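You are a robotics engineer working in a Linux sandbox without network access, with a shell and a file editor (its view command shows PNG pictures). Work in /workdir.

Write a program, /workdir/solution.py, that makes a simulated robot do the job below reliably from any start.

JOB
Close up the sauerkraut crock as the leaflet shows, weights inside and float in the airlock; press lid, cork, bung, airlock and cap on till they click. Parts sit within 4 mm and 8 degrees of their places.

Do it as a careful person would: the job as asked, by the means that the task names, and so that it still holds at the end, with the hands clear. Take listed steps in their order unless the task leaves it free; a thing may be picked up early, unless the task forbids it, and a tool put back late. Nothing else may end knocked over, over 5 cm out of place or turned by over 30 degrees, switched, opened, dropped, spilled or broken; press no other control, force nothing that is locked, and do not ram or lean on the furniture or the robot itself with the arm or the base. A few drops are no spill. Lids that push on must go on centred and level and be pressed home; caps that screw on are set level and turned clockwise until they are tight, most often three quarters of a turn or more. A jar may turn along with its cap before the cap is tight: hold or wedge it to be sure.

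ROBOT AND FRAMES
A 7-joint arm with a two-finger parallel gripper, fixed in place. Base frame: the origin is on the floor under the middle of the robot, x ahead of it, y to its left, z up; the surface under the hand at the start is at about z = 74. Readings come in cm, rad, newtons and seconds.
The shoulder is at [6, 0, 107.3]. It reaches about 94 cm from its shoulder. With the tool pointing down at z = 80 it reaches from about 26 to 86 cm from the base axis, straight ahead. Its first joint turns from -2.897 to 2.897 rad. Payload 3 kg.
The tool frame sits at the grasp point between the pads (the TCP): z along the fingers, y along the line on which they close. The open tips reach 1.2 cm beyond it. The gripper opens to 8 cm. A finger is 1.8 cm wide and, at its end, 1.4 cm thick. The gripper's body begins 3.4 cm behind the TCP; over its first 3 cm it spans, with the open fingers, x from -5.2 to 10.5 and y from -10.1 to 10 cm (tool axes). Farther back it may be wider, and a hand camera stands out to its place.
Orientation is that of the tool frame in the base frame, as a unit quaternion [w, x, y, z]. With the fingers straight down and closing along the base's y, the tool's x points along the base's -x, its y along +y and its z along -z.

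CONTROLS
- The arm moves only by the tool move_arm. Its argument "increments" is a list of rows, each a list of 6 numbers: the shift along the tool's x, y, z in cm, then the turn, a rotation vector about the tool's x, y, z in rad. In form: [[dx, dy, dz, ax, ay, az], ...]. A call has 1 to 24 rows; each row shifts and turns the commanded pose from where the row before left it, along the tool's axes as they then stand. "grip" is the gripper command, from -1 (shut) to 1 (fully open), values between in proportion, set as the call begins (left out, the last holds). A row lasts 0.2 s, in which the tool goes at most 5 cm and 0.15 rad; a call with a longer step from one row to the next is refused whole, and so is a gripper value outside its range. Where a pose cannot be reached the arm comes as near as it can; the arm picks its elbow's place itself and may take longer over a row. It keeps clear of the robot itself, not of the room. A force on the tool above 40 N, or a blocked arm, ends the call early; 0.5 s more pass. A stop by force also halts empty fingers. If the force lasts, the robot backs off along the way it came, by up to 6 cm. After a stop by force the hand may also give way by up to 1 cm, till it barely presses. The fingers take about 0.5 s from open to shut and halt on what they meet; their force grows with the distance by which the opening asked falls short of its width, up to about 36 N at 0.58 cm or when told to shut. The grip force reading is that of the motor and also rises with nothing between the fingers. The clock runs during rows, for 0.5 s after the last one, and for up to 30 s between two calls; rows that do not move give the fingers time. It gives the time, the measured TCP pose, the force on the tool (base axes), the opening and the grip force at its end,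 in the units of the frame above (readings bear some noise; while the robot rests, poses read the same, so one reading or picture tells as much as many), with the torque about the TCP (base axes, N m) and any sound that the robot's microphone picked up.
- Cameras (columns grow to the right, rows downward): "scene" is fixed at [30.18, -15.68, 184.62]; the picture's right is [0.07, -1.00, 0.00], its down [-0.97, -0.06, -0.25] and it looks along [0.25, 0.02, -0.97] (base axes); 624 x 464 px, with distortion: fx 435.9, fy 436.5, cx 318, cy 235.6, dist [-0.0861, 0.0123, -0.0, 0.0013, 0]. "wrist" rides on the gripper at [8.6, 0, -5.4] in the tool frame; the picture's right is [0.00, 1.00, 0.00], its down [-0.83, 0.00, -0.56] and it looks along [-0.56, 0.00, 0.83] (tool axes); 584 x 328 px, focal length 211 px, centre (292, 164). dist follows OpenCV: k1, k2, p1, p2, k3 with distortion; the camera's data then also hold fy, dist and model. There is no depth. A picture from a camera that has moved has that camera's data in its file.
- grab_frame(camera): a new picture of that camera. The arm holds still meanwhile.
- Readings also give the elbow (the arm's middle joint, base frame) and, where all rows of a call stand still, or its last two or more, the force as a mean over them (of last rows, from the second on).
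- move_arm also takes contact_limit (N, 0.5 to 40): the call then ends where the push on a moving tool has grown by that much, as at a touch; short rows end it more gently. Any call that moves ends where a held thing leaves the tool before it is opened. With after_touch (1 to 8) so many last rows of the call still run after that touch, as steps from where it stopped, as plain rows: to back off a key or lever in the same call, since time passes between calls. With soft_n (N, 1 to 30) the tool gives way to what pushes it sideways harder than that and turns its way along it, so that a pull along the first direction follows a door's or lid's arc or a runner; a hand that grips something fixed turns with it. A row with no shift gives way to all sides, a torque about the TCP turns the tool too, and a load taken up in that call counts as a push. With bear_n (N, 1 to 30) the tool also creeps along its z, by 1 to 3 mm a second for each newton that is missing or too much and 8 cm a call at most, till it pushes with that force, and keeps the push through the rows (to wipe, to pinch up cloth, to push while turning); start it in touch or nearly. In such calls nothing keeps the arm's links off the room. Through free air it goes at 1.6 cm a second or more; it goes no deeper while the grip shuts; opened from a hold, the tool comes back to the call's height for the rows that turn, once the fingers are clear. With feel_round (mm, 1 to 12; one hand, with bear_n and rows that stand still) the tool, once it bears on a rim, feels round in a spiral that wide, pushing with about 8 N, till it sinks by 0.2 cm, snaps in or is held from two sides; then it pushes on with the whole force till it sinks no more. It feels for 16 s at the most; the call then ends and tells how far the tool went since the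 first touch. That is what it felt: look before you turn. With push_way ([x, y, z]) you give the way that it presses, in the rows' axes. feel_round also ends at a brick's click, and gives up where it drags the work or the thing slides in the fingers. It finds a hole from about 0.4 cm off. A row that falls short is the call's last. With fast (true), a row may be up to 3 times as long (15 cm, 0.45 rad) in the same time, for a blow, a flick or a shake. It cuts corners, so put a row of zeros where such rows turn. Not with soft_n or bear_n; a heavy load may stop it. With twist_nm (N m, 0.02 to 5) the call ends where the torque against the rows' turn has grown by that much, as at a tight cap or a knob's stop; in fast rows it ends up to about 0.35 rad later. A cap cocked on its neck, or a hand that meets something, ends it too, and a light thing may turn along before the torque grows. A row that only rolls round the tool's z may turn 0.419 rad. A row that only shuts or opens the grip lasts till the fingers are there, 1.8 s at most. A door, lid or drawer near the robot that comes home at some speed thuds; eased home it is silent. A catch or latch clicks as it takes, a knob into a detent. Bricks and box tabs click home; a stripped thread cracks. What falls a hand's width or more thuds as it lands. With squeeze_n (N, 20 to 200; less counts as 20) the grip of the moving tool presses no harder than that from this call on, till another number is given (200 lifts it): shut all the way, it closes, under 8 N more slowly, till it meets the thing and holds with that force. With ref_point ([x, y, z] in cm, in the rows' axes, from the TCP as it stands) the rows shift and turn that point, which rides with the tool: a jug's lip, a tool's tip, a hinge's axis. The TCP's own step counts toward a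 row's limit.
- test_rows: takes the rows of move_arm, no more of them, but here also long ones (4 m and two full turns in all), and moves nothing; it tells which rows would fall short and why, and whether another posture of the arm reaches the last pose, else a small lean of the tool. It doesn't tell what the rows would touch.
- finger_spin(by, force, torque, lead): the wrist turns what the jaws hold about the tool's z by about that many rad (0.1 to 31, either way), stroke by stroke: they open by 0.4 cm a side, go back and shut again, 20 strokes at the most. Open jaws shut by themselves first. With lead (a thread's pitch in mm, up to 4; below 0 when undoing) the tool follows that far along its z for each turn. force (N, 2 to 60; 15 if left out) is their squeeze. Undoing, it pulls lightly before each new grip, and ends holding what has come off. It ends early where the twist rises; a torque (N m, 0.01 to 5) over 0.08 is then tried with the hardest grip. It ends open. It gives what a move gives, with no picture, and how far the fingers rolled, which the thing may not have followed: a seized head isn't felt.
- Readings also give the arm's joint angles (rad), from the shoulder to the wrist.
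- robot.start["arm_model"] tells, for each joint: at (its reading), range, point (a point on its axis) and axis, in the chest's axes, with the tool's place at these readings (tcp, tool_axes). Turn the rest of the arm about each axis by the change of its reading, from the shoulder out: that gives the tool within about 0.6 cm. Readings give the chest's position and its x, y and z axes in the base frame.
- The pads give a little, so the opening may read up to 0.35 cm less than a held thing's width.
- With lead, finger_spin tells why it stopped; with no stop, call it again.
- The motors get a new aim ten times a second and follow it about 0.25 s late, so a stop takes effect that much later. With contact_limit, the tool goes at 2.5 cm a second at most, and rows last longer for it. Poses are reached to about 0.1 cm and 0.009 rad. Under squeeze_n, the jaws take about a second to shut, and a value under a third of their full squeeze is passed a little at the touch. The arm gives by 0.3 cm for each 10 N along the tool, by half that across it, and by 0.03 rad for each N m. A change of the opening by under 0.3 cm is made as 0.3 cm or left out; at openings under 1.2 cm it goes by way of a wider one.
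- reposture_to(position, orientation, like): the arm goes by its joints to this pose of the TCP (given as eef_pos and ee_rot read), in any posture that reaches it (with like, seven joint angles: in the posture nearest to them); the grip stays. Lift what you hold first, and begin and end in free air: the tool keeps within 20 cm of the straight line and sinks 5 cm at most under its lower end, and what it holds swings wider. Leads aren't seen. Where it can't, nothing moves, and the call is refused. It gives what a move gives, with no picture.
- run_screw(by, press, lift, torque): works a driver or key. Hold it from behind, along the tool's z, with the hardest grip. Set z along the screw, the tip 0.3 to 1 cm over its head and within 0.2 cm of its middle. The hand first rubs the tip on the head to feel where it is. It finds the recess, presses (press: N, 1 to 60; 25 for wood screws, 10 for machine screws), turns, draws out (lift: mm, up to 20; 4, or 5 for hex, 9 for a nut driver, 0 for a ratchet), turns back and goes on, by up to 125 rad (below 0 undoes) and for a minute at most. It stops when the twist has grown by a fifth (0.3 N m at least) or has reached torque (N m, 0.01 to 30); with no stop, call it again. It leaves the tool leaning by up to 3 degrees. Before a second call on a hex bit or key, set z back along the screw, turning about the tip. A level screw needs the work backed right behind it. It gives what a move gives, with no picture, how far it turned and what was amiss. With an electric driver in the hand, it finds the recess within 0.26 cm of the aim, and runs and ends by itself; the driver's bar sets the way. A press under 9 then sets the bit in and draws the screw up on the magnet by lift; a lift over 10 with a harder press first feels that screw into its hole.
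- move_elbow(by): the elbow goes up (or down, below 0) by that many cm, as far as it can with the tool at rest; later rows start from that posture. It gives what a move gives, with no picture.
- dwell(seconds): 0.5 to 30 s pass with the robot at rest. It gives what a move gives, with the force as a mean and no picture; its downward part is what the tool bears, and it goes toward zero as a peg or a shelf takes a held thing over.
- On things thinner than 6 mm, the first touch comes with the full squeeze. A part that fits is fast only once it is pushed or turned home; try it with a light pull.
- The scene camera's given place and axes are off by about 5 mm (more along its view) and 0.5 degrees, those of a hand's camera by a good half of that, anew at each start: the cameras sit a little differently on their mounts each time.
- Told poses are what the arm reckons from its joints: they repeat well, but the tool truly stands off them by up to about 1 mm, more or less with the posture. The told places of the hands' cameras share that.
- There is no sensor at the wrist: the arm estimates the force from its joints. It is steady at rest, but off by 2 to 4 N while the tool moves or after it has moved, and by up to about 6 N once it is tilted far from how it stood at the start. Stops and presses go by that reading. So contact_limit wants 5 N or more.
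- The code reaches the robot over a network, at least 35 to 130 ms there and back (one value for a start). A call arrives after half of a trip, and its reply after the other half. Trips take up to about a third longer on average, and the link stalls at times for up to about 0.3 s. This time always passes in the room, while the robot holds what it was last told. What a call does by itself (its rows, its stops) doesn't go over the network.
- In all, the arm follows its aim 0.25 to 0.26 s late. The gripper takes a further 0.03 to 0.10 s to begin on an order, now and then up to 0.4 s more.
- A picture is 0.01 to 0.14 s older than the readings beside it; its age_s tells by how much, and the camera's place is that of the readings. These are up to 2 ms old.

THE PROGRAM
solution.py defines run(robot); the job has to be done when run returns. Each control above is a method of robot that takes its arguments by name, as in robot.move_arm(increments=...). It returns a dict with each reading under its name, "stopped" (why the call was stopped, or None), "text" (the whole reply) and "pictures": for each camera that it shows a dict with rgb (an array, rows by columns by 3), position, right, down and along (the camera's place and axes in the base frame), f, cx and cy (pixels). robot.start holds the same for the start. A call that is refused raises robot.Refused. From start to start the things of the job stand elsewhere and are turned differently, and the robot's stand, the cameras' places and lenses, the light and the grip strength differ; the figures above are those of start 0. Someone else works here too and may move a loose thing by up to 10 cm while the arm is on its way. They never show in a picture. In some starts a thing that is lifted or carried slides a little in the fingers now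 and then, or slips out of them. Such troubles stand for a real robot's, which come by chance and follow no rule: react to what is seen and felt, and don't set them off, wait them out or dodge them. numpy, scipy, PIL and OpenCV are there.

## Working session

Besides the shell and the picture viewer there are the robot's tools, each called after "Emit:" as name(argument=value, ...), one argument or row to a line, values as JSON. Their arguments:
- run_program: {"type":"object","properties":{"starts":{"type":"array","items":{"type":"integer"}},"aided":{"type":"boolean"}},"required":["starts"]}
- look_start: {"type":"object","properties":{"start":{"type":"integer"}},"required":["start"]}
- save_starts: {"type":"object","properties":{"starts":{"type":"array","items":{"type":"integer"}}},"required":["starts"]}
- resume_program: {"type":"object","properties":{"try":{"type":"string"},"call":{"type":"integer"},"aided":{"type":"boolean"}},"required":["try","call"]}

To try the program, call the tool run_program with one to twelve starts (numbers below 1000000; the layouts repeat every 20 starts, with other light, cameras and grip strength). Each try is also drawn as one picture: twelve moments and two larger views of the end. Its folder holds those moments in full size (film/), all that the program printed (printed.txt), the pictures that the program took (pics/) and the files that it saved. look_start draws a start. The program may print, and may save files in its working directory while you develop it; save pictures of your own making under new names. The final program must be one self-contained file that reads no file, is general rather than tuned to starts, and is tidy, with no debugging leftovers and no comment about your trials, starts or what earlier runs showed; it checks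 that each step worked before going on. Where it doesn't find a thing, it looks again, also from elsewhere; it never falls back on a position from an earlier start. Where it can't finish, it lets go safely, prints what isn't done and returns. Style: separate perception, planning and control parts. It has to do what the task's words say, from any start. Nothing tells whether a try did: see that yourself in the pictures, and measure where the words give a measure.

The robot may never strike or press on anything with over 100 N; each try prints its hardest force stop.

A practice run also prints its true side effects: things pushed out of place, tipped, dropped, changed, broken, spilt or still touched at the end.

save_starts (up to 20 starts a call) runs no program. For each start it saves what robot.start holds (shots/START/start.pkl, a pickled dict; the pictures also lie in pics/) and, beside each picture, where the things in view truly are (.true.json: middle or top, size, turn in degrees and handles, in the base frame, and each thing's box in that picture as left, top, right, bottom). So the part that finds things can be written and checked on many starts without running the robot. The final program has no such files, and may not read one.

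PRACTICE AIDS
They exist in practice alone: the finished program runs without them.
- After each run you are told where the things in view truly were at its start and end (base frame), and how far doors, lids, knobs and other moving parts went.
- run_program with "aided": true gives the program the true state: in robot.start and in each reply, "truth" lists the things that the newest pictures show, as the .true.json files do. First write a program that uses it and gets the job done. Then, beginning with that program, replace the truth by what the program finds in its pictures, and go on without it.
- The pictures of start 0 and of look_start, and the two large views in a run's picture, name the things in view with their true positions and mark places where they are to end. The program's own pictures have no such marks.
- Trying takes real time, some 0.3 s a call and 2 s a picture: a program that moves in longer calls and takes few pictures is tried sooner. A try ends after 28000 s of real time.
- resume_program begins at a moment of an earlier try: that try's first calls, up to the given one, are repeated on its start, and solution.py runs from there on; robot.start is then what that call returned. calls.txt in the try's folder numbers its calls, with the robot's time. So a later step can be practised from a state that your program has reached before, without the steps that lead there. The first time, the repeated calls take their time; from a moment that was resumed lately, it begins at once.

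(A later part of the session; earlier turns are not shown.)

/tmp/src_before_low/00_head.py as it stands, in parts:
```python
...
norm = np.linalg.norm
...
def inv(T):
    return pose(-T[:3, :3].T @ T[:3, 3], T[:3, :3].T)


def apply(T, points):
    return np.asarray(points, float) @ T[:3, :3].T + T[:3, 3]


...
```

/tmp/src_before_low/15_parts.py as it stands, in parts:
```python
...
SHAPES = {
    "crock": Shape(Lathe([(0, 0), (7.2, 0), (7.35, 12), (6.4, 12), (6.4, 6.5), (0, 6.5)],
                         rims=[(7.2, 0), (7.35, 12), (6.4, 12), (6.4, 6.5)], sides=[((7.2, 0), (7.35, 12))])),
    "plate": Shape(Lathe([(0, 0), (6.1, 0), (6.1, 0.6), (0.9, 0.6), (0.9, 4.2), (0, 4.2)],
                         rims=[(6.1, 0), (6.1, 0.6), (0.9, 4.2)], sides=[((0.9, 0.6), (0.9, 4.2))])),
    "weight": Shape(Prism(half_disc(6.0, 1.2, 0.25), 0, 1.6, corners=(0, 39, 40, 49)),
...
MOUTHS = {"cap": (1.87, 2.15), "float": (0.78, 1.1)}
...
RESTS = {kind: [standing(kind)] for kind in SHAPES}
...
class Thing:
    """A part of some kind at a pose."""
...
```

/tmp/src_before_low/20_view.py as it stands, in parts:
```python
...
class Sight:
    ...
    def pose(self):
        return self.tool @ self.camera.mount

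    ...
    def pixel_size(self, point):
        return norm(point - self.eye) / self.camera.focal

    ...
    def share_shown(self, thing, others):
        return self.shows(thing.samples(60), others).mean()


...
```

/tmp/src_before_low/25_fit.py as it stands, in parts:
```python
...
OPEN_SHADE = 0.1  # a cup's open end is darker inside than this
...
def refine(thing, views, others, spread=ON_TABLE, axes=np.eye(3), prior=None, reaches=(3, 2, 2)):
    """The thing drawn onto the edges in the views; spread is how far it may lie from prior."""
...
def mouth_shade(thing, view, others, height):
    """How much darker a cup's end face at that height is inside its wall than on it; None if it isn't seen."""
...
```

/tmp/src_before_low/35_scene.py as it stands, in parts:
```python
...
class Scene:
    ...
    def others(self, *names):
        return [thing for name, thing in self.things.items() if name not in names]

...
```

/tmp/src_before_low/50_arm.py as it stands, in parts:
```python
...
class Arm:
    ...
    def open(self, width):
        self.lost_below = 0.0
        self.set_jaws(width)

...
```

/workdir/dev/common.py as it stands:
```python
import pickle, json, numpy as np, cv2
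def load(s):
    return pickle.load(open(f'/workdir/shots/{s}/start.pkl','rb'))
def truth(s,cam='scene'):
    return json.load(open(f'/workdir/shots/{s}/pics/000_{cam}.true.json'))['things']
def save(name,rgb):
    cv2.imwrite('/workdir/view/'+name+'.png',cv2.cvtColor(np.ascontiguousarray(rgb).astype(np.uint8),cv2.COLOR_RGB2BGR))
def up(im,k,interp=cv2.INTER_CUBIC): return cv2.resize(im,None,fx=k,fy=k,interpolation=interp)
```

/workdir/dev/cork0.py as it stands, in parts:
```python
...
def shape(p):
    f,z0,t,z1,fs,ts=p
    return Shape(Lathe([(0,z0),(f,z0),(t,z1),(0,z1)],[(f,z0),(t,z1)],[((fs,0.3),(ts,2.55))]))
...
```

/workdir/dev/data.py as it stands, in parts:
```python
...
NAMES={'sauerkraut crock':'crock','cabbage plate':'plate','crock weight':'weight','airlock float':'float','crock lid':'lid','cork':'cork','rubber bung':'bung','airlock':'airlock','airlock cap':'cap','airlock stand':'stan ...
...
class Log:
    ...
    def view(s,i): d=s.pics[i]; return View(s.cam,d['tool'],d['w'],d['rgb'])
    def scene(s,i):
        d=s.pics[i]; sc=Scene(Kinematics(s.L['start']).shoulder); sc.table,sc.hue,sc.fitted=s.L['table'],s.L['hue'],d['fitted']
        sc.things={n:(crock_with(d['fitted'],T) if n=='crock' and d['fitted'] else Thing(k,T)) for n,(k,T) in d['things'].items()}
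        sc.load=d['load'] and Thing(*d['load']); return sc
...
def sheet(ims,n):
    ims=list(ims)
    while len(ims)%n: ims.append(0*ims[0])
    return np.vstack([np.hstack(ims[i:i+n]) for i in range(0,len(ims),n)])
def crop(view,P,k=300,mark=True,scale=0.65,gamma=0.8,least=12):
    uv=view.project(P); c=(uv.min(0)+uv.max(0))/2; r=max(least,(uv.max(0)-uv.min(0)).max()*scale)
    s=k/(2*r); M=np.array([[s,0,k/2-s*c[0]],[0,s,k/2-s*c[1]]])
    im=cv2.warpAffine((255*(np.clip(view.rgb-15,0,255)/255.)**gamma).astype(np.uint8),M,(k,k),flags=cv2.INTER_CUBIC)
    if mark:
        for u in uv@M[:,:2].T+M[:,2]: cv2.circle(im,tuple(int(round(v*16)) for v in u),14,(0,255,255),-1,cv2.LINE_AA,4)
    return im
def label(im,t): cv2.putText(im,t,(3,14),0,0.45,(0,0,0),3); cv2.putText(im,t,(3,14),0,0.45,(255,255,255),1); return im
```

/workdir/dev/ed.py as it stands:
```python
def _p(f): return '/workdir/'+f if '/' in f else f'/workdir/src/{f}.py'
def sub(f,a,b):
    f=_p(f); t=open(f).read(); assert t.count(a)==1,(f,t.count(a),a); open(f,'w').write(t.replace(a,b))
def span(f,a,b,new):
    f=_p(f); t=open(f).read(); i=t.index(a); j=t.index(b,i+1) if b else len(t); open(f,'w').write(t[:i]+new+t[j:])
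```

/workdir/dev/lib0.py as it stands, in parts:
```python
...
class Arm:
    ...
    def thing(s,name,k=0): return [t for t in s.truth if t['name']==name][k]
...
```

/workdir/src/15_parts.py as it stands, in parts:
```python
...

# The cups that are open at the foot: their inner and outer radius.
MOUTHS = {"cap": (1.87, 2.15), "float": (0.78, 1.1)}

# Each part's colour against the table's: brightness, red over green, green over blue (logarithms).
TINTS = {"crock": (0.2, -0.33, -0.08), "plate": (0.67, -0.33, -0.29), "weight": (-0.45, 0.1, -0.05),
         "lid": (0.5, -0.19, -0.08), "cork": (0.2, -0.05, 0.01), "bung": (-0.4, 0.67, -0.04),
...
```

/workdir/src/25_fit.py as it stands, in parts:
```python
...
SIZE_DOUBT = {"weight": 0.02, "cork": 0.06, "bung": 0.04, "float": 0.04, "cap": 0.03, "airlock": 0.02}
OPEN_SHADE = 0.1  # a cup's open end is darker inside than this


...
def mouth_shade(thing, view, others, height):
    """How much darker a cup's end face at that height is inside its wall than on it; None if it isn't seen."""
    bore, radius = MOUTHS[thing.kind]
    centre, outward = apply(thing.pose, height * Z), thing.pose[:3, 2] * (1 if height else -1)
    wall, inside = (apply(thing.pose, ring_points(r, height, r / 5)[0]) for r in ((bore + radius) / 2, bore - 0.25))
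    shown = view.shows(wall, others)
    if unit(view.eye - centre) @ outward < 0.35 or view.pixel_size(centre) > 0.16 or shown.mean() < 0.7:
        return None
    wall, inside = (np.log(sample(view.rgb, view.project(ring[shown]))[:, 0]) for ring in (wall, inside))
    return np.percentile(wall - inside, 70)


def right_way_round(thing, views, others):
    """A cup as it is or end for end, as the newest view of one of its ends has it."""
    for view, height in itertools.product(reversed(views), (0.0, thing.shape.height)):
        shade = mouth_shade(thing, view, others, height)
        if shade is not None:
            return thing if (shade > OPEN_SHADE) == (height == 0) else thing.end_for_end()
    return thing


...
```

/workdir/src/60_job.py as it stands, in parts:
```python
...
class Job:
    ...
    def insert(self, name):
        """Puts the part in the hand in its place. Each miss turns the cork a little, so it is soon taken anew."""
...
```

Emit:
run_program(
  starts=[86,87,88,89,90,91,92,93,94,95,96,97],
  aided=true,
)

```text
start 86: the program ran to its end; ended at 593 s after 407 calls; force stops 0; side effects: none; picture: runs/035_start86/film.png
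truly, at the start (base frame, cm): sauerkraut crock middle [55.4, 39.1, 80.0], turned -40.0 degrees; cabbage plate middle [62.5, 13.1, 76.1], turned -29.0 degrees; crock weight middle [90.0, 11.3, 75.6], turned -128.0 degrees; crock weight middle [83.3, 28.7, 75.6], turned -97.0 degrees; airlock float middle [47.7, 53.4, 75.5], turned -53.0 degrees; crock lid middle [11.1, 55.8, 75.8], turned -88.0 degrees; cork middle [46.7, 59.3, 74.9], turned 74.0 degrees; rubber bung middle [30.6, 47.5, 75.5], turned -21.0 degrees; airlock middle [38.8, 56.4, 75.8], turned 74.0 degrees; airlock cap middle [31.7, 65.7, 74.6], turned 34.0 degrees
truly, at the end (base frame, cm): sauerkraut crock middle [55.4, 39.1, 80.0], turned -40.0 degrees; crock lid middle [55.4, 39.1, 87.0], turned -134.0 degrees; cork middle [52.0, 35.6, 88.4], turned -179.0 degrees; rubber bung middle [55.4, 39.1, 88.8], turned -35.0 degrees; airlock middle [55.4, 39.1, 92.5], turned -52.0 degrees; airlock cap middle [55.4, 39.1, 96.3], turned 5.0 degrees; leaflet middle [89.5, 52.0, 87.3], turned -39.0 degrees
The first weight: the hand can't bring it to its place in this grip.
The crock is closed.
calls 407 pics 68 clock 592.5

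start 87: the program ran to its end; ended at 632 s after 445 calls; force stops 0; side effects: none; picture: runs/035_start87/film.png
truly, at the start (base frame, cm): sauerkraut crock middle [70.4, 10.7, 80.0], turned 89.0 degrees; cabbage plate middle [47.9, -11.6, 76.1], turned 96.0 degrees; crock weight middle [56.9, -34.8, 75.6], turned -61.0 degrees; crock weight middle [72.5, -14.8, 75.6], turned -129.0 degrees; airlock float middle [53.5, 43.4, 75.5], turned -61.0 degrees; crock lid middle [44.6, 22.0, 75.8], turned 102.0 degrees; cork middle [49.5, 0.7, 74.9], turned -46.0 degrees; rubber bung middle [63.7, 38.1, 75.5], turned -122.0 degrees; airlock middle [74.3, 42.6, 78.0], turned 84.0 degrees; airlock cap middle [74.7, 24.2, 74.6], turned 113.0 degrees
truly, at the end (base frame, cm): sauerkraut crock middle [70.4, 10.7, 80.0], turned 89.0 degrees; crock lid middle [70.4, 10.7, 87.0], turned 165.0 degrees; cork middle [65.7, 11.9, 88.4], turned 144.0 degrees; rubber bung middle [70.4, 10.7, 88.8], turned -136.0 degrees; airlock middle [70.4, 10.7, 92.5], turned 55.0 degrees; airlock cap middle [70.4, 10.7, 96.3], turned 98.0 degrees; airlock stand middle [76.9, 38.6, 75.3], turned -63.0 degrees
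The cork: it doesn't go in.
The crock is closed.
calls 445 pics 72 clock 632.1

start 88: the program ran to its end; ended at 690 s after 483 calls; force stops 0; side effects: none; picture: runs/035_start88/film.png
truly, at the start (base frame, cm): sauerkraut crock middle [71.2, -8.3, 80.0], turned 11.0 degrees; cabbage plate middle [67.9, -33.1, 76.1], turned 156.0 degrees; crock weight middle [54.0, -53.1, 75.6], turned -14.0 degrees; crock weight middle [48.7, -15.4, 75.6], turned 96.0 degrees; airlock float middle [58.9, -7.4, 75.5], turned 76.0 degrees; crock lid middle [65.9, 11.5, 75.8], turned -99.0 degrees; cork middle [56.4, 28.8, 74.9], turned -1.0 degrees; rubber bung middle [35.7, 15.9, 75.5], turned -165.0 degrees; airlock middle [49.1, 16.1, 75.8], turned 20.0 degrees; airlock cap middle [40.6, 0.8, 74.6], turned 42.0 degrees; airlock stand middle [72.0, 26.0, 75.3], turned -90.0 degrees
truly, at the end (base frame, cm): sauerkraut crock middle [71.2, -8.3, 80.0], turned 11.0 degrees; crock lid middle [71.2, -8.3, 87.0], turned 119.0 degrees; cork middle [68.9, -4.1, 88.4], turned 135.0 degrees; rubber bung middle [71.2, -8.3, 88.8], turned -46.0 degrees; airlock middle [71.2, -8.3, 92.5], turned -133.0 degrees; airlock cap middle [71.2, -8.3, 96.3], turned 26.0 degrees; leaflet middle [93.0, -33.1, 87.3], turned -86.0 degrees; airlock stand middle [72.0, 26.0, 75.3], turned -90.0 degrees
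The lid: it has moved.
The lid: it slipped out of the fingers.
The float: it lies the other way round.
The float: it lies the other way round.
The float: it lies the other way round.
The crock is closed.
calls 483 pics 79 clock 690.4

start 89: the program ran to its end; ended at 563 s after 374 calls; force stops 0; side effects: none; picture: runs/035_start89/film.png
truly, at the start (base frame, cm): sauerkraut crock middle [59.9, -6.8, 80.0], turned -99.0 degrees; cabbage plate middle [52.9, -29.0, 76.1], turned -98.0 degrees; crock weight middle [67.5, -50.5, 75.6], turned 115.0 degrees; crock weight middle [71.6, -25.8, 75.6], turned -169.0 degrees; airlock float middle [75.2, -4.9, 75.5], turned 116.0 degrees; crock lid middle [55.4, 16.5, 75.8], turned -47.0 degrees; cork middle [70.7, 18.7, 74.9], turned -55.0 degrees; rubber bung middle [84.1, 17.2, 75.5], turned -38.0 degrees; airlock middle [42.2, 35.6, 75.8], turned 146.0 degrees; airlock cap middle [75.6, 10.0, 74.6], turned -124.0 degrees
truly, at the end (base frame, cm): sauerkraut crock middle [59.9, -6.8, 80.0], turned -99.0 degrees; crock lid middle [59.9, -6.8, 87.0], turned -178.0 degrees; cork middle [55.0, -6.9, 88.4], turned -134.0 degrees; airlock middle [59.9, -6.8, 92.5], turned -127.0 degrees; airlock cap middle [59.9, -6.8, 96.3], turned -138.0 degrees; leaflet middle [91.0, -18.2, 87.3], turned -87.0 degrees
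The crock is closed.
calls 374 pics 62 clock 563.0

start 90: the program ran to its end; ended at 731 s after 508 calls; force stops 0; side effects: none; picture: runs/035_start90/film.png
truly, at the start (base frame, cm): sauerkraut crock middle [58.9, 30.4, 80.0], turned 96.0 degrees; cabbage plate middle [71.1, 11.6, 76.1], turned -45.0 degrees; crock weight middle [83.3, 4.9, 75.6], turned -130.0 degrees; crock weight middle [82.3, 25.7, 75.6], turned -37.0 degrees; airlock float middle [49.3, 66.8, 75.5], turned 149.0 degrees; crock lid middle [66.3, 54.2, 75.8], turned 150.0 degrees; cork middle [34.8, 46.1, 74.9], turned 93.0 degrees; rubber bung middle [36.9, 56.7, 75.5], turned 23.0 degrees; airlock middle [44.6, 38.9, 75.8], turned -132.0 degrees; airlock cap middle [41.0, 63.2, 74.6], turned -47.0 degrees; airlock stand middle [49.2, 45.8, 75.3], turned -70.0 degrees
truly, at the end (base frame, cm): sauerkraut crock middle [58.9, 30.4, 80.0], turned 96.0 degrees; crock lid middle [58.9, 30.4, 87.0], turned -104.0 degrees; cork middle [57.7, 25.6, 88.4], turned 126.0 degrees; airlock middle [58.9, 30.4, 92.5], turned 101.0 degrees; airlock cap middle [58.9, 30.4, 96.3], turned -75.0 degrees; airlock stand middle [49.2, 45.8, 75.3], turned -70.0 degrees
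The cork: it slipped out of the fingers.
The bung: it has moved.
The airlock: it slipped out of the fingers.
The airlock: it slipped out of the fingers.
The airlock: it slipped out of the fingers.
The crock is closed.
calls 508 pics 87 clock 731.1

start 91: the program ran to its end; ended at 648 s after 426 calls; force stops 0; side effects: none; picture: runs/035_start91/film.png
truly, at the start (base frame, cm): sauerkraut crock middle [67.5, -2.7, 80.0], turned 4.0 degrees; cabbage plate middle [46.8, -24.8, 76.1], turned -46.0 degrees; crock weight middle [71.6, -45.0, 75.6], turned 143.0 degrees; crock weight middle [73.3, -22.4, 75.6], turned 43.0 degrees; airlock float middle [60.6, 8.9, 75.5], turned -63.0 degrees; crock lid middle [74.8, 18.9, 75.8], turned -24.0 degrees; cork middle [46.8, 8.9, 74.9], turned 62.0 degrees; rubber bung middle [67.1, 50.6, 75.5], turned 57.0 degrees; airlock middle [89.3, 26.1, 75.8], turned 0.0 degrees; airlock cap middle [52.6, 27.4, 74.6], turned -75.0 degrees; airlock stand middle [72.0, 36.0, 75.3], turned -90.0 degrees
truly, at the end (base frame, cm): sauerkraut crock middle [67.5, -2.7, 80.0], turned 4.0 degrees; crock lid middle [67.5, -2.7, 87.0], turned -135.0 degrees; cork middle [64.0, -6.1, 88.4], turned -148.0 degrees; airlock cap middle [67.5, -2.7, 96.3], turned -106.0 degrees; leaflet middle [93.8, -16.0, 87.3], turned -87.0 degrees
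The crock is closed.
calls 426 pics 68 clock 648.0

start 92: the program ran to its end; ended at 656 s after 452 calls; force stops 0; side effects: none; picture: runs/035_start92/film.png
truly, at the start (base frame, cm): sauerkraut crock middle [58.2, 7.2, 80.0], turned 87.0 degrees; cabbage plate middle [55.8, -12.6, 76.1], turned -134.0 degrees; crock weight middle [70.0, -27.8, 75.6], turned -1.0 degrees; crock weight middle [72.3, -2.1, 75.6], turned -95.0 degrees; airlock float middle [84.2, 11.1, 75.5], turned -142.0 degrees; crock lid middle [47.5, 31.1, 75.8], turned -100.0 degrees; cork middle [53.5, 47.1, 74.9], turned 3.0 degrees; rubber bung middle [58.6, 45.6, 75.5], turned -108.0 degrees; airlock middle [64.6, 20.3, 75.8], turned 77.0 degrees; airlock cap middle [91.1, 23.2, 74.6], turned 39.0 degrees
truly, at the end (base frame, cm): sauerkraut crock middle [58.2, 7.2, 80.0], turned 87.0 degrees; crock lid middle [58.2, 7.2, 87.0], turned -121.0 degrees; cork middle [55.6, 3.0, 88.4], turned -61.0 degrees; rubber bung middle [58.2, 7.2, 88.8], turned -153.0 degrees; airlock middle [58.2, 7.2, 92.5], turned 114.0 degrees; airlock cap middle [58.2, 7.2, 96.3], turned -114.0 degrees; airlock stand middle [72.0, 41.0, 75.3], turned -90.0 degrees
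The crock is closed.
calls 452 pics 74 clock 655.9

start 93: the program ran to its end; ended at 608 s after 439 calls; force stops 0; side effects: none; picture: runs/035_start93/film.png
truly, at the start (base frame, cm): sauerkraut crock middle [65.3, -2.4, 80.0], turned -93.0 degrees; cabbage plate middle [64.5, -22.1, 76.1], turned 82.0 degrees; crock weight middle [65.4, -41.5, 75.6], turned -104.0 degrees; crock weight middle [79.9, 22.6, 75.6], turned -112.0 degrees; airlock float middle [56.9, 20.1, 75.5], turned -106.0 degrees; crock lid middle [42.6, 17.6, 75.8], turned -61.0 degrees; cork middle [58.9, 11.6, 74.9], turned -103.0 degrees; rubber bung middle [70.5, 19.1, 75.5], turned -25.0 degrees; airlock middle [72.2, 47.2, 75.8], turned -162.0 degrees; airlock cap middle [47.8, 36.9, 74.6], turned 136.0 degrees; airlock stand middle [72.0, 36.0, 75.3], turned -90.0 degrees
truly, at the end (base frame, cm): sauerkraut crock middle [65.3, -2.4, 80.0], turned -93.0 degrees; crock lid middle [65.3, -2.4, 87.0], turned 119.0 degrees; cork middle [62.9, 1.9, 88.4], turned 149.0 degrees; airlock middle [65.3, -2.4, 92.5], turned 53.0 degrees; airlock cap middle [65.3, -2.4, 96.3], turned 91.0 degrees; leaflet middle [94.1, -20.3, 87.3], turned -97.0 degrees
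The plate: it has moved.
The cork: it lies the other way round.
The crock is closed.
calls 439 pics 75 clock 608.3

start 94: the program ran to its end; ended at 716 s after 472 calls; force stops 0; side effects: none; picture: runs/035_start94/film.png
truly, at the start (base frame, cm): sauerkraut crock middle [84.5, 10.5, 80.0], turned -90.0 degrees; cabbage plate middle [45.3, -18.5, 76.1], turned -168.0 degrees; crock weight middle [59.6, -49.6, 75.6], turned 135.0 degrees; crock weight middle [74.0, -24.6, 75.6], turned 83.0 degrees; airlock float middle [58.3, 11.5, 75.5], turned -123.0 degrees; crock lid middle [53.8, -1.3, 75.8], turned -175.0 degrees; cork middle [47.6, 14.3, 74.9], turned -123.0 degrees; rubber bung middle [52.8, 34.4, 75.5], turned 70.0 degrees; airlock middle [85.1, 23.5, 75.8], turned -93.0 degrees; airlock cap middle [70.5, 13.3, 74.6], turned -147.0 degrees; airlock stand middle [72.0, 26.0, 75.3], turned -90.0 degrees
truly, at the end (base frame, cm): sauerkraut crock middle [84.5, 10.5, 80.0], turned -90.0 degrees; crock lid middle [84.5, 10.5, 87.0], turned -180.0 degrees; cork middle [79.6, 10.5, 88.4], turned 156.0 degrees; rubber bung middle [84.5, 10.5, 88.8], turned 145.0 degrees; airlock middle [84.5, 10.5, 92.5], turned -25.0 degrees; airlock cap middle [84.5, 10.5, 96.3], turned -42.0 degrees; airlock stand middle [72.0, 26.0, 75.3], turned -90.0 degrees
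The airlock: it slipped out of the fingers.
The cap: it has moved.
The crock is closed.
calls 472 pics 73 clock 716.1

start 95: the program ran to its end; ended at 598 s after 400 calls; force stops 0; side effects: none; picture: runs/035_start95/film.png
truly, at the start (base frame, cm): sauerkraut crock middle [58.7, 37.5, 80.0], turned -45.0 degrees; cabbage plate middle [67.7, 22.8, 76.1], turned 27.0 degrees; crock weight middle [74.5, 7.3, 75.6], turned 18.0 degrees; crock weight middle [78.8, 37.4, 75.6], turned 145.0 degrees; airlock float middle [18.7, 45.5, 75.5], turned -141.0 degrees; crock lid middle [44.9, 52.7, 75.8], turned -152.0 degrees; cork middle [22.6, 65.0, 74.9], turned -130.0 degrees; rubber bung middle [25.2, 53.7, 75.5], turned 119.0 degrees; airlock middle [66.4, 58.0, 75.8], turned 2.0 degrees; airlock cap middle [32.9, 61.5, 74.6], turned 98.0 degrees
truly, at the end (base frame, cm): sauerkraut crock middle [58.7, 37.5, 80.0], turned -45.0 degrees; crock lid middle [58.7, 37.5, 87.0], turned -135.0 degrees; cork middle [55.2, 34.0, 88.4], turned 162.0 degrees; airlock cap middle [58.7, 37.5, 96.3], turned 68.0 degrees; leaflet middle [93.8, 45.6, 87.3], turned -43.0 degrees
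The crock is closed.
calls 400 pics 66 clock 597.5

start 96: the program ran to its end; ended at 590 s after 406 calls; force stops 0; side effects: none; picture: runs/035_start96/film.png
truly, at the start (base frame, cm): sauerkraut crock middle [64.8, -10.2, 80.0], turned -91.0 degrees; cabbage plate middle [57.0, -27.9, 76.1], turned -79.0 degrees; crock weight middle [63.3, -45.8, 75.6], turned 39.0 degrees; crock weight middle [72.8, -31.6, 75.6], turned -75.0 degrees; airlock float middle [64.4, 37.8, 75.5], turned -76.0 degrees; crock lid middle [71.3, 7.6, 75.8], turned 2.0 degrees; cork middle [57.1, 6.4, 74.9], turned 178.0 degrees; rubber bung middle [58.9, 33.1, 75.5], turned -103.0 degrees; airlock middle [83.9, 19.7, 75.8], turned 87.0 degrees; airlock cap middle [43.0, 5.5, 74.6], turned -144.0 degrees; airlock stand middle [72.0, 26.0, 75.3], turned -90.0 degrees
truly, at the end (base frame, cm): crock lid middle [64.8, -10.2, 87.0], turned -134.0 degrees; cork middle [61.3, -13.7, 88.4], turned -150.0 degrees; airlock cap middle [64.8, -10.2, 96.3], turned -159.0 degrees; leaflet middle [92.5, -31.3, 87.3], turned -83.0 degrees
The crock is closed.
calls 406 pics 65 clock 590.4

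start 97: the program ran to its end; ended at 652 s after 449 calls; force stops 0; side effects: none; picture: runs/035_start97/film.png
truly, at the start (base frame, cm): sauerkraut crock middle [59.8, -1.3, 80.0], turned 107.0 degrees; cabbage plate middle [62.3, -40.4, 76.1], turned 136.0 degrees; crock weight middle [76.6, -38.8, 75.6], turned -90.0 degrees; crock weight middle [71.4, -22.7, 75.6], turned -89.0 degrees; airlock float middle [83.1, -0.2, 75.5], turned -128.0 degrees; crock lid middle [51.8, 36.9, 75.8], turned 23.0 degrees; cork middle [44.7, 11.4, 74.9], turned 101.0 degrees; rubber bung middle [65.6, 25.9, 75.5], turned -94.0 degrees; airlock middle [78.5, -9.9, 75.8], turned 42.0 degrees; airlock cap middle [84.9, 8.7, 74.6], turned 57.0 degrees
truly, at the end (base frame, cm): crock lid middle [59.8, -1.3, 87.0], turned 116.0 degrees; cork middle [57.6, 3.1, 88.4], turned 134.0 degrees; airlock cap middle [59.8, -1.3, 96.3], turned 53.0 degrees
The second weight: the fingers missed it.
The crock is closed.
calls 449 pics 72 clock 652.2
```

```bash
cd /workdir/dev && python chk.py 035; echo; grep -B22 -m1 "can't bring" ../runs/035_start86/trace.txt | grep -E "locate|follow|squeeze|direct|picks" | cut -c1-190; echo; awk '/> fit float/,/> insert float/' ../runs/035_start88/trace.txt | grep -E "locate|float at|> park| pic |direct" | cut -c1-170; echo; grep -B7 "STOP  thing" ../runs/035_start90/trace.txt | grep -E "\. |follow" | cut -c1-150
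```

```text
035 s86 ok  al0 bg0 ck-0 cp0 fl2 lid0 pl1 w1-2 w2-0 dyaw 0.0 seam 1.0 snaps 5 pecks  thumb 1 park 0
035 s87 ok  al0 bg0 ck-0 cp0 fl2 lid0 pl1 w1-1 w21 dyaw -1.0 seam 0.0 snaps 5 pecks co4,1 thumb 1 park 0
035 s88 ok  al0 bg0 ck-1 cp0 fl1 lid0 pl1 w1-2 w2-1 dyaw -1.0 seam 0.0 snaps 5 pecks  thumb 1 park 2
035 s89 ok  al0 bg0 ck0 cp0 fl1 lid0 pl0 w11 w2-1 dyaw 0.0 seam 2.0 snaps 5 pecks  thumb 1 park 0
035 s90 ok  al0 bg0 ck0 cp0 fl1 lid0 pl1 w11 w2-0 dyaw 1.0 seam 0.0 snaps 5 pecks  thumb 1 park 3
035 s91 ok  al0 bg0 ck-0 cp0 fl2 lid0 pl0 w1-2 w2-0 dyaw 0.0 seam 0.0 snaps 5 pecks  thumb 1 park 1
035 s92 ok  al0 bg0 ck0 cp0 fl1 lid0 pl1 w11 w22 dyaw -1.0 seam 0.0 snaps 5 pecks  thumb 1 park 2
035 s93 ok  al0 bg0 ck0 cp0 fl1 lid0 pl0 w11 w21 dyaw 1.0 seam -1.0 snaps 5 pecks ai2 thumb 1 park 2
035 s94 ok  al0 bg0 ck0 cp0 fl1 lid0 pl1 w1-2 w21 dyaw 0.0 seam 0.0 snaps 5 pecks  thumb 1 park 1
035 s95 ok  al0 bg0 ck0 cp0 fl1 lid0 pl0 w1-0 w21 dyaw 0.0 seam 0.0 snaps 5 pecks  thumb 1 park 1
035 s96 ok  al0 bg0 ck0 cp0 fl1 lid0 pl0 w11 w2-0 dyaw 0.0 seam 1.0 snaps 5 pecks  thumb 1 park 1
035 s97 ok  al0 bg0 ck0 cp0 fl2 lid0 pl0 w1-0 w2-0 dyaw 0.0 seam -3.0 snaps 5 pecks  thumb 1 park 1

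  72  113.8         < locate first weight (0s) True at [89.96 11.33 75.6 ] err [-0.04  0.03  0.  ] tilt 0.0/0 yaw -128/-128.0 sup [0.35] n [194]
  72  113.8       < picks first weight (0s) [2.68 3.31 3.4 ]
  72  113.8     < direct_pick first weight (1s) 6.1 [-24. -90.]
  77  120.3       < locate first weight (0s) True at [90.02 11.3  75.6 ] err [ 0.02 -0.    0.  ] tilt 0.0/0 yaw -128/-128.0 sup [0.33 0.41] n [194, 344]
  80  126.2       . move 1 {'grip': -1.0, 'squeeze_n': 200} p [89.95 11.32 77.21] F [-0. -1. -0.] w 1.18  
  85  131.7       < follow_load (0s) True held [-4.1  -0.01  1.68] at [84.75 11.98 82.53] err [ 0.05 -0.02 -0.07] tilt 1.0/0 yaw -128/-128.0 sup 0.47

 348  492.4         pic 59
 348  492.4         < locate float (0s) True at [58.82 -7.41 75.5 ] err [-0.08 -0.01  0.  ] tilt 180.0/0 yaw -0/76.0 sup [0.68] n [24]
 348  492.4     < direct_pick float (0s) None
 348  492.4     > park float
 348  492.4       < direct_pick float (0s) 2.1 [ 70. 180.]
 354  502.1         pic 60
 354  502.1         < locate float (0s) True at [58.84 -7.47 75.5 ] err [-0.06 -0.07  0.  ] tilt 0.0/0 yaw 0/76.0 sup [0.65 0.67] n [24, 95]
 359  509.8         pic 61
 359  509.8         < locate float (0s) True at [58.83 -7.42 75.5 ] err [-0.07 -0.02  0.  ] tilt 0.0/0 yaw 0/76.0 sup [0.68] n [24]
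 359  509.8     < direct_pick float (0s) 2.4 [24.  0.]
 365  519.6       pic 62
 365  519.6       < locate float (0s) True at [58.85 -7.49 75.5 ] err [-0.05 -0.09  0.  ] tilt 180.0/0 yaw -0/76.0 sup [0.67 0.8 ] n [24, 89]
 370  526.5         pic 63
 370  526.5         < locate float (0s) True at [58.84 -7.43 75.5 ] err [-0.06 -0.03  0.  ] tilt 180.0/0 yaw -0/76.0 sup [0.67] n [24]
 370  526.5     < direct_pick float (0s) None
 370  526.5     > park float
 370  526.5       < direct_pick float (0s) 2.1 [ 70. 180.]
 376  536.2         pic 64
 376  536.2         < locate float (0s) True at [58.83 -7.47 75.5 ] err [-0.07 -0.07  0.  ] tilt 180.0/0 yaw -0/76.0 sup [0.66 0.61] n [24, 95]
 396  572.5         pic 65
 396  572.5         < locate float (0s) True at [52.58 26.78 75.1 ] err [-0.02 -0.02  0.  ] tilt 90.0/89 yaw -151/118.0 sup [0.58] n [50]
 396  572.5     < direct_pick float (0s) 2.0 [ 70. 180.]
 402  581.0       pic 66
 402  581.0       < locate float (0s) True at [52.53 26.77 75.1 ] err [-0.07 -0.03  0.  ] tilt 90.0/89 yaw 29/118.0 sup [0.56 0.77] n [50, 87]
 406  586.3         pic 67
 406  586.3         < locate float (0s) True at [52.55 26.79 75.1 ] err [-0.05 -0.01  0.  ] tilt 90.0/89 yaw 29/118.0 sup [0.66] n [59]
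 406  586.3     < direct_pick float (0s) 1.4 [ 70. 180.]
 414  599.0       pic 68
 414  599.0       < locate float (0s) True at [52.54 26.76 75.1 ] err [-0.06 -0.04  0.  ] tilt 90.0/89 yaw 29/118.0 sup [0.65 0.75] n [59, 87]
```

```bash
cd /workdir/dev && cat > v.py <<'E'
import sys,re; sys.path.insert(0,'/workdir/dev')
from data import *
L=Log('035_start88'); ims=[]
for i in range(59,69):
    v=L.view(i); sc=L.scene(min(i+1,68)) if i!=64 else L.scene(i); th=sc.things['float']
    if i==65: th=L.scene(66).things['float']
    sh=[mouth_shade(th,v,sc.others('float'),h) for h in (0.0,3.0)]
    ims.append(label(crop(v,th.points,300,False,0.9),f'{i} '+' '.join('-' if s is None else '%.2f'%s for s in sh)+' px %.2f'%v.pixel_size(th.middle)))
save('t',sheet(ims,5))
E
python v.py; grep -B8 "slipped" ../runs/035_start90/trace.txt | grep -E "\. |follow" | cut -c1-150
```

```text
 202  307.0       . move 11 {'contact_limit': 8} p [34.87 44.55 76.28] F [-1.  1. -1.] w 4.0  
 203  308.6       . move 5 {'contact_limit': 8} p [34.99 44.7  75.63] F [-0.  1. -0.] w 4.0  
 204  310.2       . move 1 {'grip': -1.0, 'squeeze_n': 20} p [35.   44.71 75.63] F [-0.  1. -0.] w 1.98  
 205  311.0       . move 1 {'grip': -0.58} p [35.   44.71 75.64] F [-0.  1. -0.] w 1.98  
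 206  312.4       . move 4  p [35.08 44.7  77.17] F [ 0.  1. -2.] w 1.98  
 207  313.8       . move 5  p [35.1  42.42 80.79] F [-0.  1. -1.] w 1.66 STOP in row 5: the held thing left the tool; the  
 329  483.0         < locate airlock (0s) True at [44.61 38.92 75.8 ] err [0.01 0.02 0.  ] tilt 90.0/90 yaw -42/-132.0 sup [0.66 0.7 ] n [103, 205]
 330  486.1         . move 11 {'contact_limit': 8} p [45.65 37.86 76.43] F [ 1.  0. -0.] w 8.0  
 331  487.8         . move 5 {'contact_limit': 8} p [45.71 37.95 75.77] F [1. 0. 0.] w 8.0  
 332  489.4         . move 1 {'grip': -1.0, 'squeeze_n': 20} p [45.68 37.95 75.77] F [0. 0. 0.] w 5.95  
 333  490.2         . move 1 {'grip': 0.41} p [45.68 37.95 75.77] F [ 0.  0. -0.] w 5.95  
 334  491.6         . move 4  p [45.72 37.93 77.28] F [ 1. -0. -1.] w 5.95  
 335  493.0         . move 5  p [44.7  37.78 80.85] F [ 2. -0.  0.] w 5.57 STOP in row 5: the held thing left the tool; the  
 348  508.4         < locate airlock (0s) True at [44.35 36.74 75.8 ] err [ 0.05 -0.06  0.  ] tilt 90.0/90 yaw -44/-134.0 sup [0.65 0.69] n [122, 202]
 349  511.4         . move 11 {'contact_limit': 8} p [44.98 36.19 76.48] F [1. 0. 0.] w 5.57  
 350  513.0         . move 5 {'contact_limit': 8} p [44.94 36.15 75.82] F [ 1. -0.  0.] w 5.57  
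 351  514.6         . move 1 {'grip': -1.0, 'squeeze_n': 20} p [44.94 36.14 75.82] F [ 1. -0.  1.] w 3.42  
 352  515.4         . move 1 {'grip': -0.22} p [44.94 36.14 75.82] F [ 1. -0.  1.] w 3.42  
 353  516.8         . move 4  p [44.9  36.19 77.29] F [ 1. -0.  0.] w 3.42  
 354  518.4         . move 5  p [44.9  36.15 81.81] F [ 2.  1. -0.] w 3.42  
 355  519.7         . move 14  p [44.89 36.14 85.59] F [ 1. -1. -0.] w 3.04 STOP in row 4: the held thing left the tool; the  
 376  548.8         . move 6  p [43.29 32.57 81.27] F [2. 1. 0.] w 3.49  
 377  552.6         . move 16  p [43.36 32.67 97.15] F [ 1.  1. -1.] w 3.49  
 378  554.3         . repo 0  p [ 44.25  34.24 104.9 ] F [2. 0. 0.] w 3.49  
 379  556.0         . repo 0  p [41.31 38.68 99.79] F [ 1. -1.  2.] w 3.49  
 380  557.8         . repo 0  p [30.38 44.62 94.14] F [ 3. -3.  1.] w 3.49  
 381  559.0         . repo 0  p [27.56 48.67 85.02] F [ 2. -5.  1.] w 3.49  
 382  560.9         . move 5  p [27.6  48.58 78.83] F [ 2. -3.  3.] w 3.1 STOP in row 5: the held thing left the tool; the  ['heard: thud']
```

View /workdir/view/t.png

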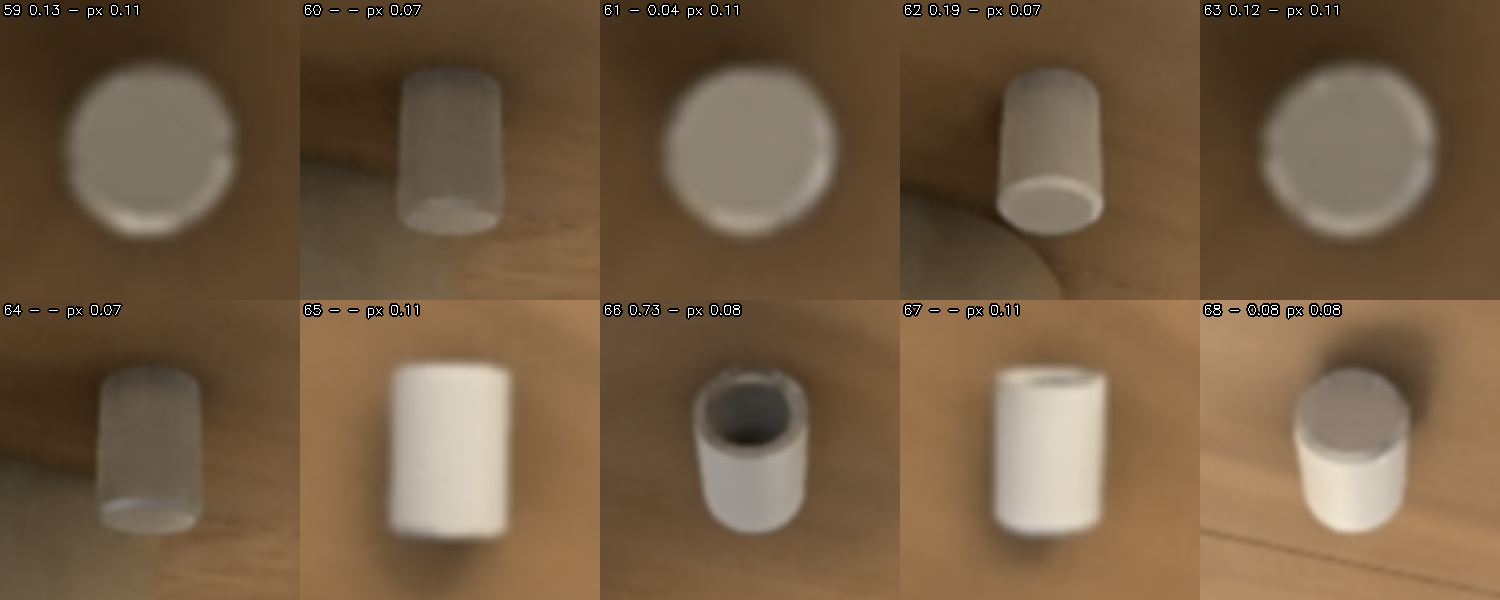

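```bash
cd /workdir/dev && cat > v.py <<'E'
import sys,re; sys.path.insert(0,'/workdir/dev')
from data import *
R=collections.defaultdict(list)
for p in sorted(glob.glob('/workdir/runs/0[123]*_start*')):
    if int(p.split('/')[-1][:3])<14 or not os.path.exists(p+'/log.pkl'): continue
    try: L=Log(p); L.pics[0]['things']
    except Exception: continue
    for i,d in enumerate(L.pics):
        for t in d['truth'] or []:
            k=NAMES.get(t['name'])
            if k not in MOUTHS or t['centre'][2]>77: continue
            if 15<t['tilt']<165:
                if k not in d['things'] or norm(Thing(*d['things'][k]).middle-t['centre'])>0.3 or not Thing(*d['things'][k]).lies: continue
                th=Thing(*d['things'][k]); v=L.view(i); key='lying'; hs=(0.0,th.shape.height)
            else:
                if int(p.split('/')[-1][:3])<30 and t['tilt']<15: continue
                th=Thing(k,pose((*t['centre'][:2],74))@RESTS[k][0 if t['tilt']<15 else 2]); key='closed' if t['tilt']<15 else 'open'; hs=(th.shape.height if t['tilt']<15 else 0.0,)
                eye=(d['tool']@L.cam.mount)[:3,3]
                if norm(eye-th.middle)>27: continue
                v=L.view(i)
                if v.share_shown(th,[])<0.8: continue
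                th=refine(th,[v],[])
            for h in hs:
                s=mouth_shade(th,v,[],h)
                if s is not None: R[k,key].append(round(s,2))
for k,v in R.items(): v=np.sort(v); print(k,len(v),v if len(v)<45 else (v[:4],v[-14:]))
E
timeout 560 python v.py
```

```text
('cap', 'open') 13 [0.15 0.16 0.19 0.19 0.22 0.23 0.25 0.32 0.61 0.62 0.64 0.67 0.67]
('float', 'lying') 3 [0.08 0.7  0.79]
('float', 'open') 6 [0.49 0.65 0.71 0.99 1.21 1.24]
('cap', 'lying') 2 [0.19 0.22]
('cap', 'closed') 287 (array([-0.16, -0.15, -0.15, -0.14], dtype=float32), array([-0.  ,  0.  ,  0.  , -0.  ,  0.  ,  0.  ,  0.  ,  0.  ,  0.01,  0.02,  0.02,  0.04,  0.05,  0.06], dtype=float32))
('float', 'closed') 355 (array([-0.07, -0.06, -0.05, -0.05], dtype=float32), array([0.06, 0.07, 0.07, 0.08, 0.08, 0.09, 0.09, 0.11, 0.12, 0.12, 0.13, 0.13, 0.17, 0.18], dtype=float32))
```

```bash
cd /workdir && cat > /tmp/e.py <<'E'
import sys; sys.path.insert(0,'/workdir/dev')
from ed import *
span('15_parts','# The cups that are open','\n# Each part','''# The cups that are open at the foot: their inner and outer radius, and the least shade inside the open end.
MOUTHS = {"cap": (1.87, 2.15, 0.1), "float": (0.78, 1.1, 0.33)}
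''')
sub('25_fit',"OPEN_SHADE = 0.1  # a cup's open end is darker inside than this\n","")
sub('25_fit',"bore, radius = MOUTHS","bore, radius, _ = MOUTHS")
sub('25_fit',"(shade > OPEN_SHADE)","(shade > MOUTHS[thing.kind][2])")
E
python /tmp/e.py; cd dev; cat > v.py <<'E'
import sys,re; sys.path.insert(0,'/workdir/dev')
from data import *
C=collections.Counter(); 
for p in sorted(glob.glob('/workdir/runs/03*_start*')):
    L=Log(p); run=[]; ev=[]
    for d in L.pics+[dict(load=None)]:
        if d['load']: run.append(d)
        elif run:
            k,T=run[0]['load']; mid=apply(T,SHAPES[k].middle); C[k,'carry']+=1
            for e in run[:3]:
                c=[t for t in e['truth'] if NAMES.get(t['name'])==k]
                if c: off=min((apply(inv(e['tool']),np.array(t['centre']))-mid for t in c),key=norm)
            if 0.3<norm(off)<3: C[k,'slide']+=1; ev.append(f'{k} slid {off.round(1)}')
            run=[]
    for l in open(p+'/printed.txt'):
        if 'slipped' in l: k=l.split(':')[0].split()[-1]; C[k,'slip']+=1; ev.append(k+' OUT')
    if ev: print(p[14:],'; '.join(ev))
print(sorted(C.items()))
E
python v.py
```

```text
030_start22 cap OUT
030_start25 plate slid [-0.   0.1  1.1]; weight OUT
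030_start31 plate slid [-0.  -0.1  1.5]; weight OUT; airlock OUT; airlock OUT
030_start35 plate slid [-2.4 -0.1  0. ]; weight slid [ 0.1 -0.   0.5]; weight slid [0.1 0.  0.5]; lid slid [ 1.1  0.1 -0.5]; plate OUT; lid OUT
030_start36 cork OUT
031_start35 weight slid [0.1 0.  0.3]
031_start41 weight slid [ 0.  -0.1  0.4]; airlock OUT; airlock OUT
031_start42 weight slid [0.1 0.  1.1]; weight slid [0.1 0.  0.7]
031_start49 weight slid [0.1 0.  0.7]; cork OUT
032_start58 weight slid [-0.1  0.   0.4]
032_start59 cork slid [ 0.3  0.  -0.1]; weight OUT; airlock OUT
032_start60 weight slid [-0.2  0.   0.8]; lid slid [-0.1  0.   0.3]
033_start62 weight slid [ 0.  -0.   0.7]
033_start63 weight slid [-0.  -0.   0.3]; airlock OUT
033_start68 cork slid [-0.3 -0.1 -0. ]; plate OUT; plate OUT
034_start74 bung OUT
034_start75 weight slid [0.1 0.1 0.4]; plate OUT; airlock OUT
034_start77 airlock OUT
034_start78 lid OUT
034_start79 airlock OUT
034_start80 cap slid [-0.1 -0.   0.5]; airlock OUT
034_start82 weight slid [-0.   0.   0.4]
035_start88 lid OUT
035_start90 cork OUT; airlock OUT; airlock OUT; airlock OUT
035_start94 weight slid [0.1 0.  0.5]; airlock OUT
[(('airlock', 'carry'), 69), (('airlock', 'slip'), 14), (('bung', 'carry'), 69), (('bung', 'slip'), 1), (('cap', 'carry'), 67), (('cap', 'slide'), 1), (('cap', 'slip'), 1), (('cork', 'carry'), 76), (('cork', 'slide'), 2), (('cork', 'slip'), 3), (('float', 'carry'), 67), (('lid', 'carry'), 70), (('lid', 'slide'), 2), (('lid', 'slip'), 3), (('plate', 'carry'), 70), (('plate', 'slide'), 3), (('plate', 'slip'), 4), (('weight', 'carry'), 142), (('weight', 'slide'), 14), (('weight', 'slip'), 3)]
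```

```bash
cd /workdir; ls; ls src dev; wc -l src/*.py; cat dev/build.py
```

```text
dev
pics
runs
shots
solution.py
src
start0
view
dev:
a.py
b.py
build.py
cal1.pkl
cal1.py
chk.py
ck.py
ck2.py
ck3.py
ck4.py
col0.py
col1.py
colours.pkl
common.py
cork0.py
data.py
det0.py
det1.py
det2.py
dimfit.pkl
dims.py
e1.py
e2.py
e3.py
e4.py
e5.py
ed.py
ex1.py
ex2.py
ex3.py
ex4.py
ex5.py
ex6.py
ex7.py
ex8.py
f1.py
fing0.py
fing1.py
fit0.py
fitdims.py
fitdims2.py
gt.pkl
hand0.py
held.py
inhand.py
leaf0.py
leaf1.py
lib0.py
low.py
low2.py
m1.py
mkcork.py
mkexp.py
p1.py
p2.py
p3.py
p4.py
plan0.py
plan1.py
plan2.py
plan3.py
r1.py
table0.pkl
table1.pkl
table10.pkl
table11.pkl
table12.pkl
table13.pkl
table14.pkl
table15.pkl
table16.pkl
table17.pkl
table18.pkl
table19.pkl
table2.pkl
table3.pkl
table4.pkl
table5.pkl
table6.pkl
table7.pkl
table8.pkl
table9.pkl
tail.py
top0.py
tr
v.py
v1.py
v2.py
v3.py
v4.py
v5.py
v6.py
v7.py
v8.py
x4lib.py
yaw.py
z1.py

src:
00_head.py
10_shapes.py
15_parts.py
17_hand.py
20_view.py
25_fit.py
30_find.py
35_scene.py
40_kin.py
42_grasps.py
45_plan.py
47_hole.py
50_arm.py
60_job.py
   112 src/00_head.py
   162 src/10_shapes.py
   160 src/15_parts.py
    42 src/17_hand.py
   158 src/20_view.py
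   120 src/25_fit.py
   160 src/30_find.py
   134 src/35_scene.py
    91 src/40_kin.py
   116 src/42_grasps.py
   327 src/45_plan.py
    34 src/47_hole.py
   111 src/50_arm.py
   403 src/60_job.py
  2130 total
import glob,sys,re
parts=[open(f).read().strip('\n') for f in sorted(glob.glob('/workdir/src/*.py'))]
text='\n\n\n'.join(parts)+'\n'
text=re.sub(r'\n{4,}','\n\n\n',text)
if 'dev' in sys.argv: text+=open('/workdir/dev/tail.py').read()+''.join(open(a).read() for a in sys.argv[2:])
open('/workdir/solution.py','w').write(text)
compile(text,'solution.py','exec')
print(len(text.splitlines()),'lines; long:',[i+1 for i,l in enumerate(text.split('# ---------------- dev tail')[0].splitlines()) if len(l)>120])
```

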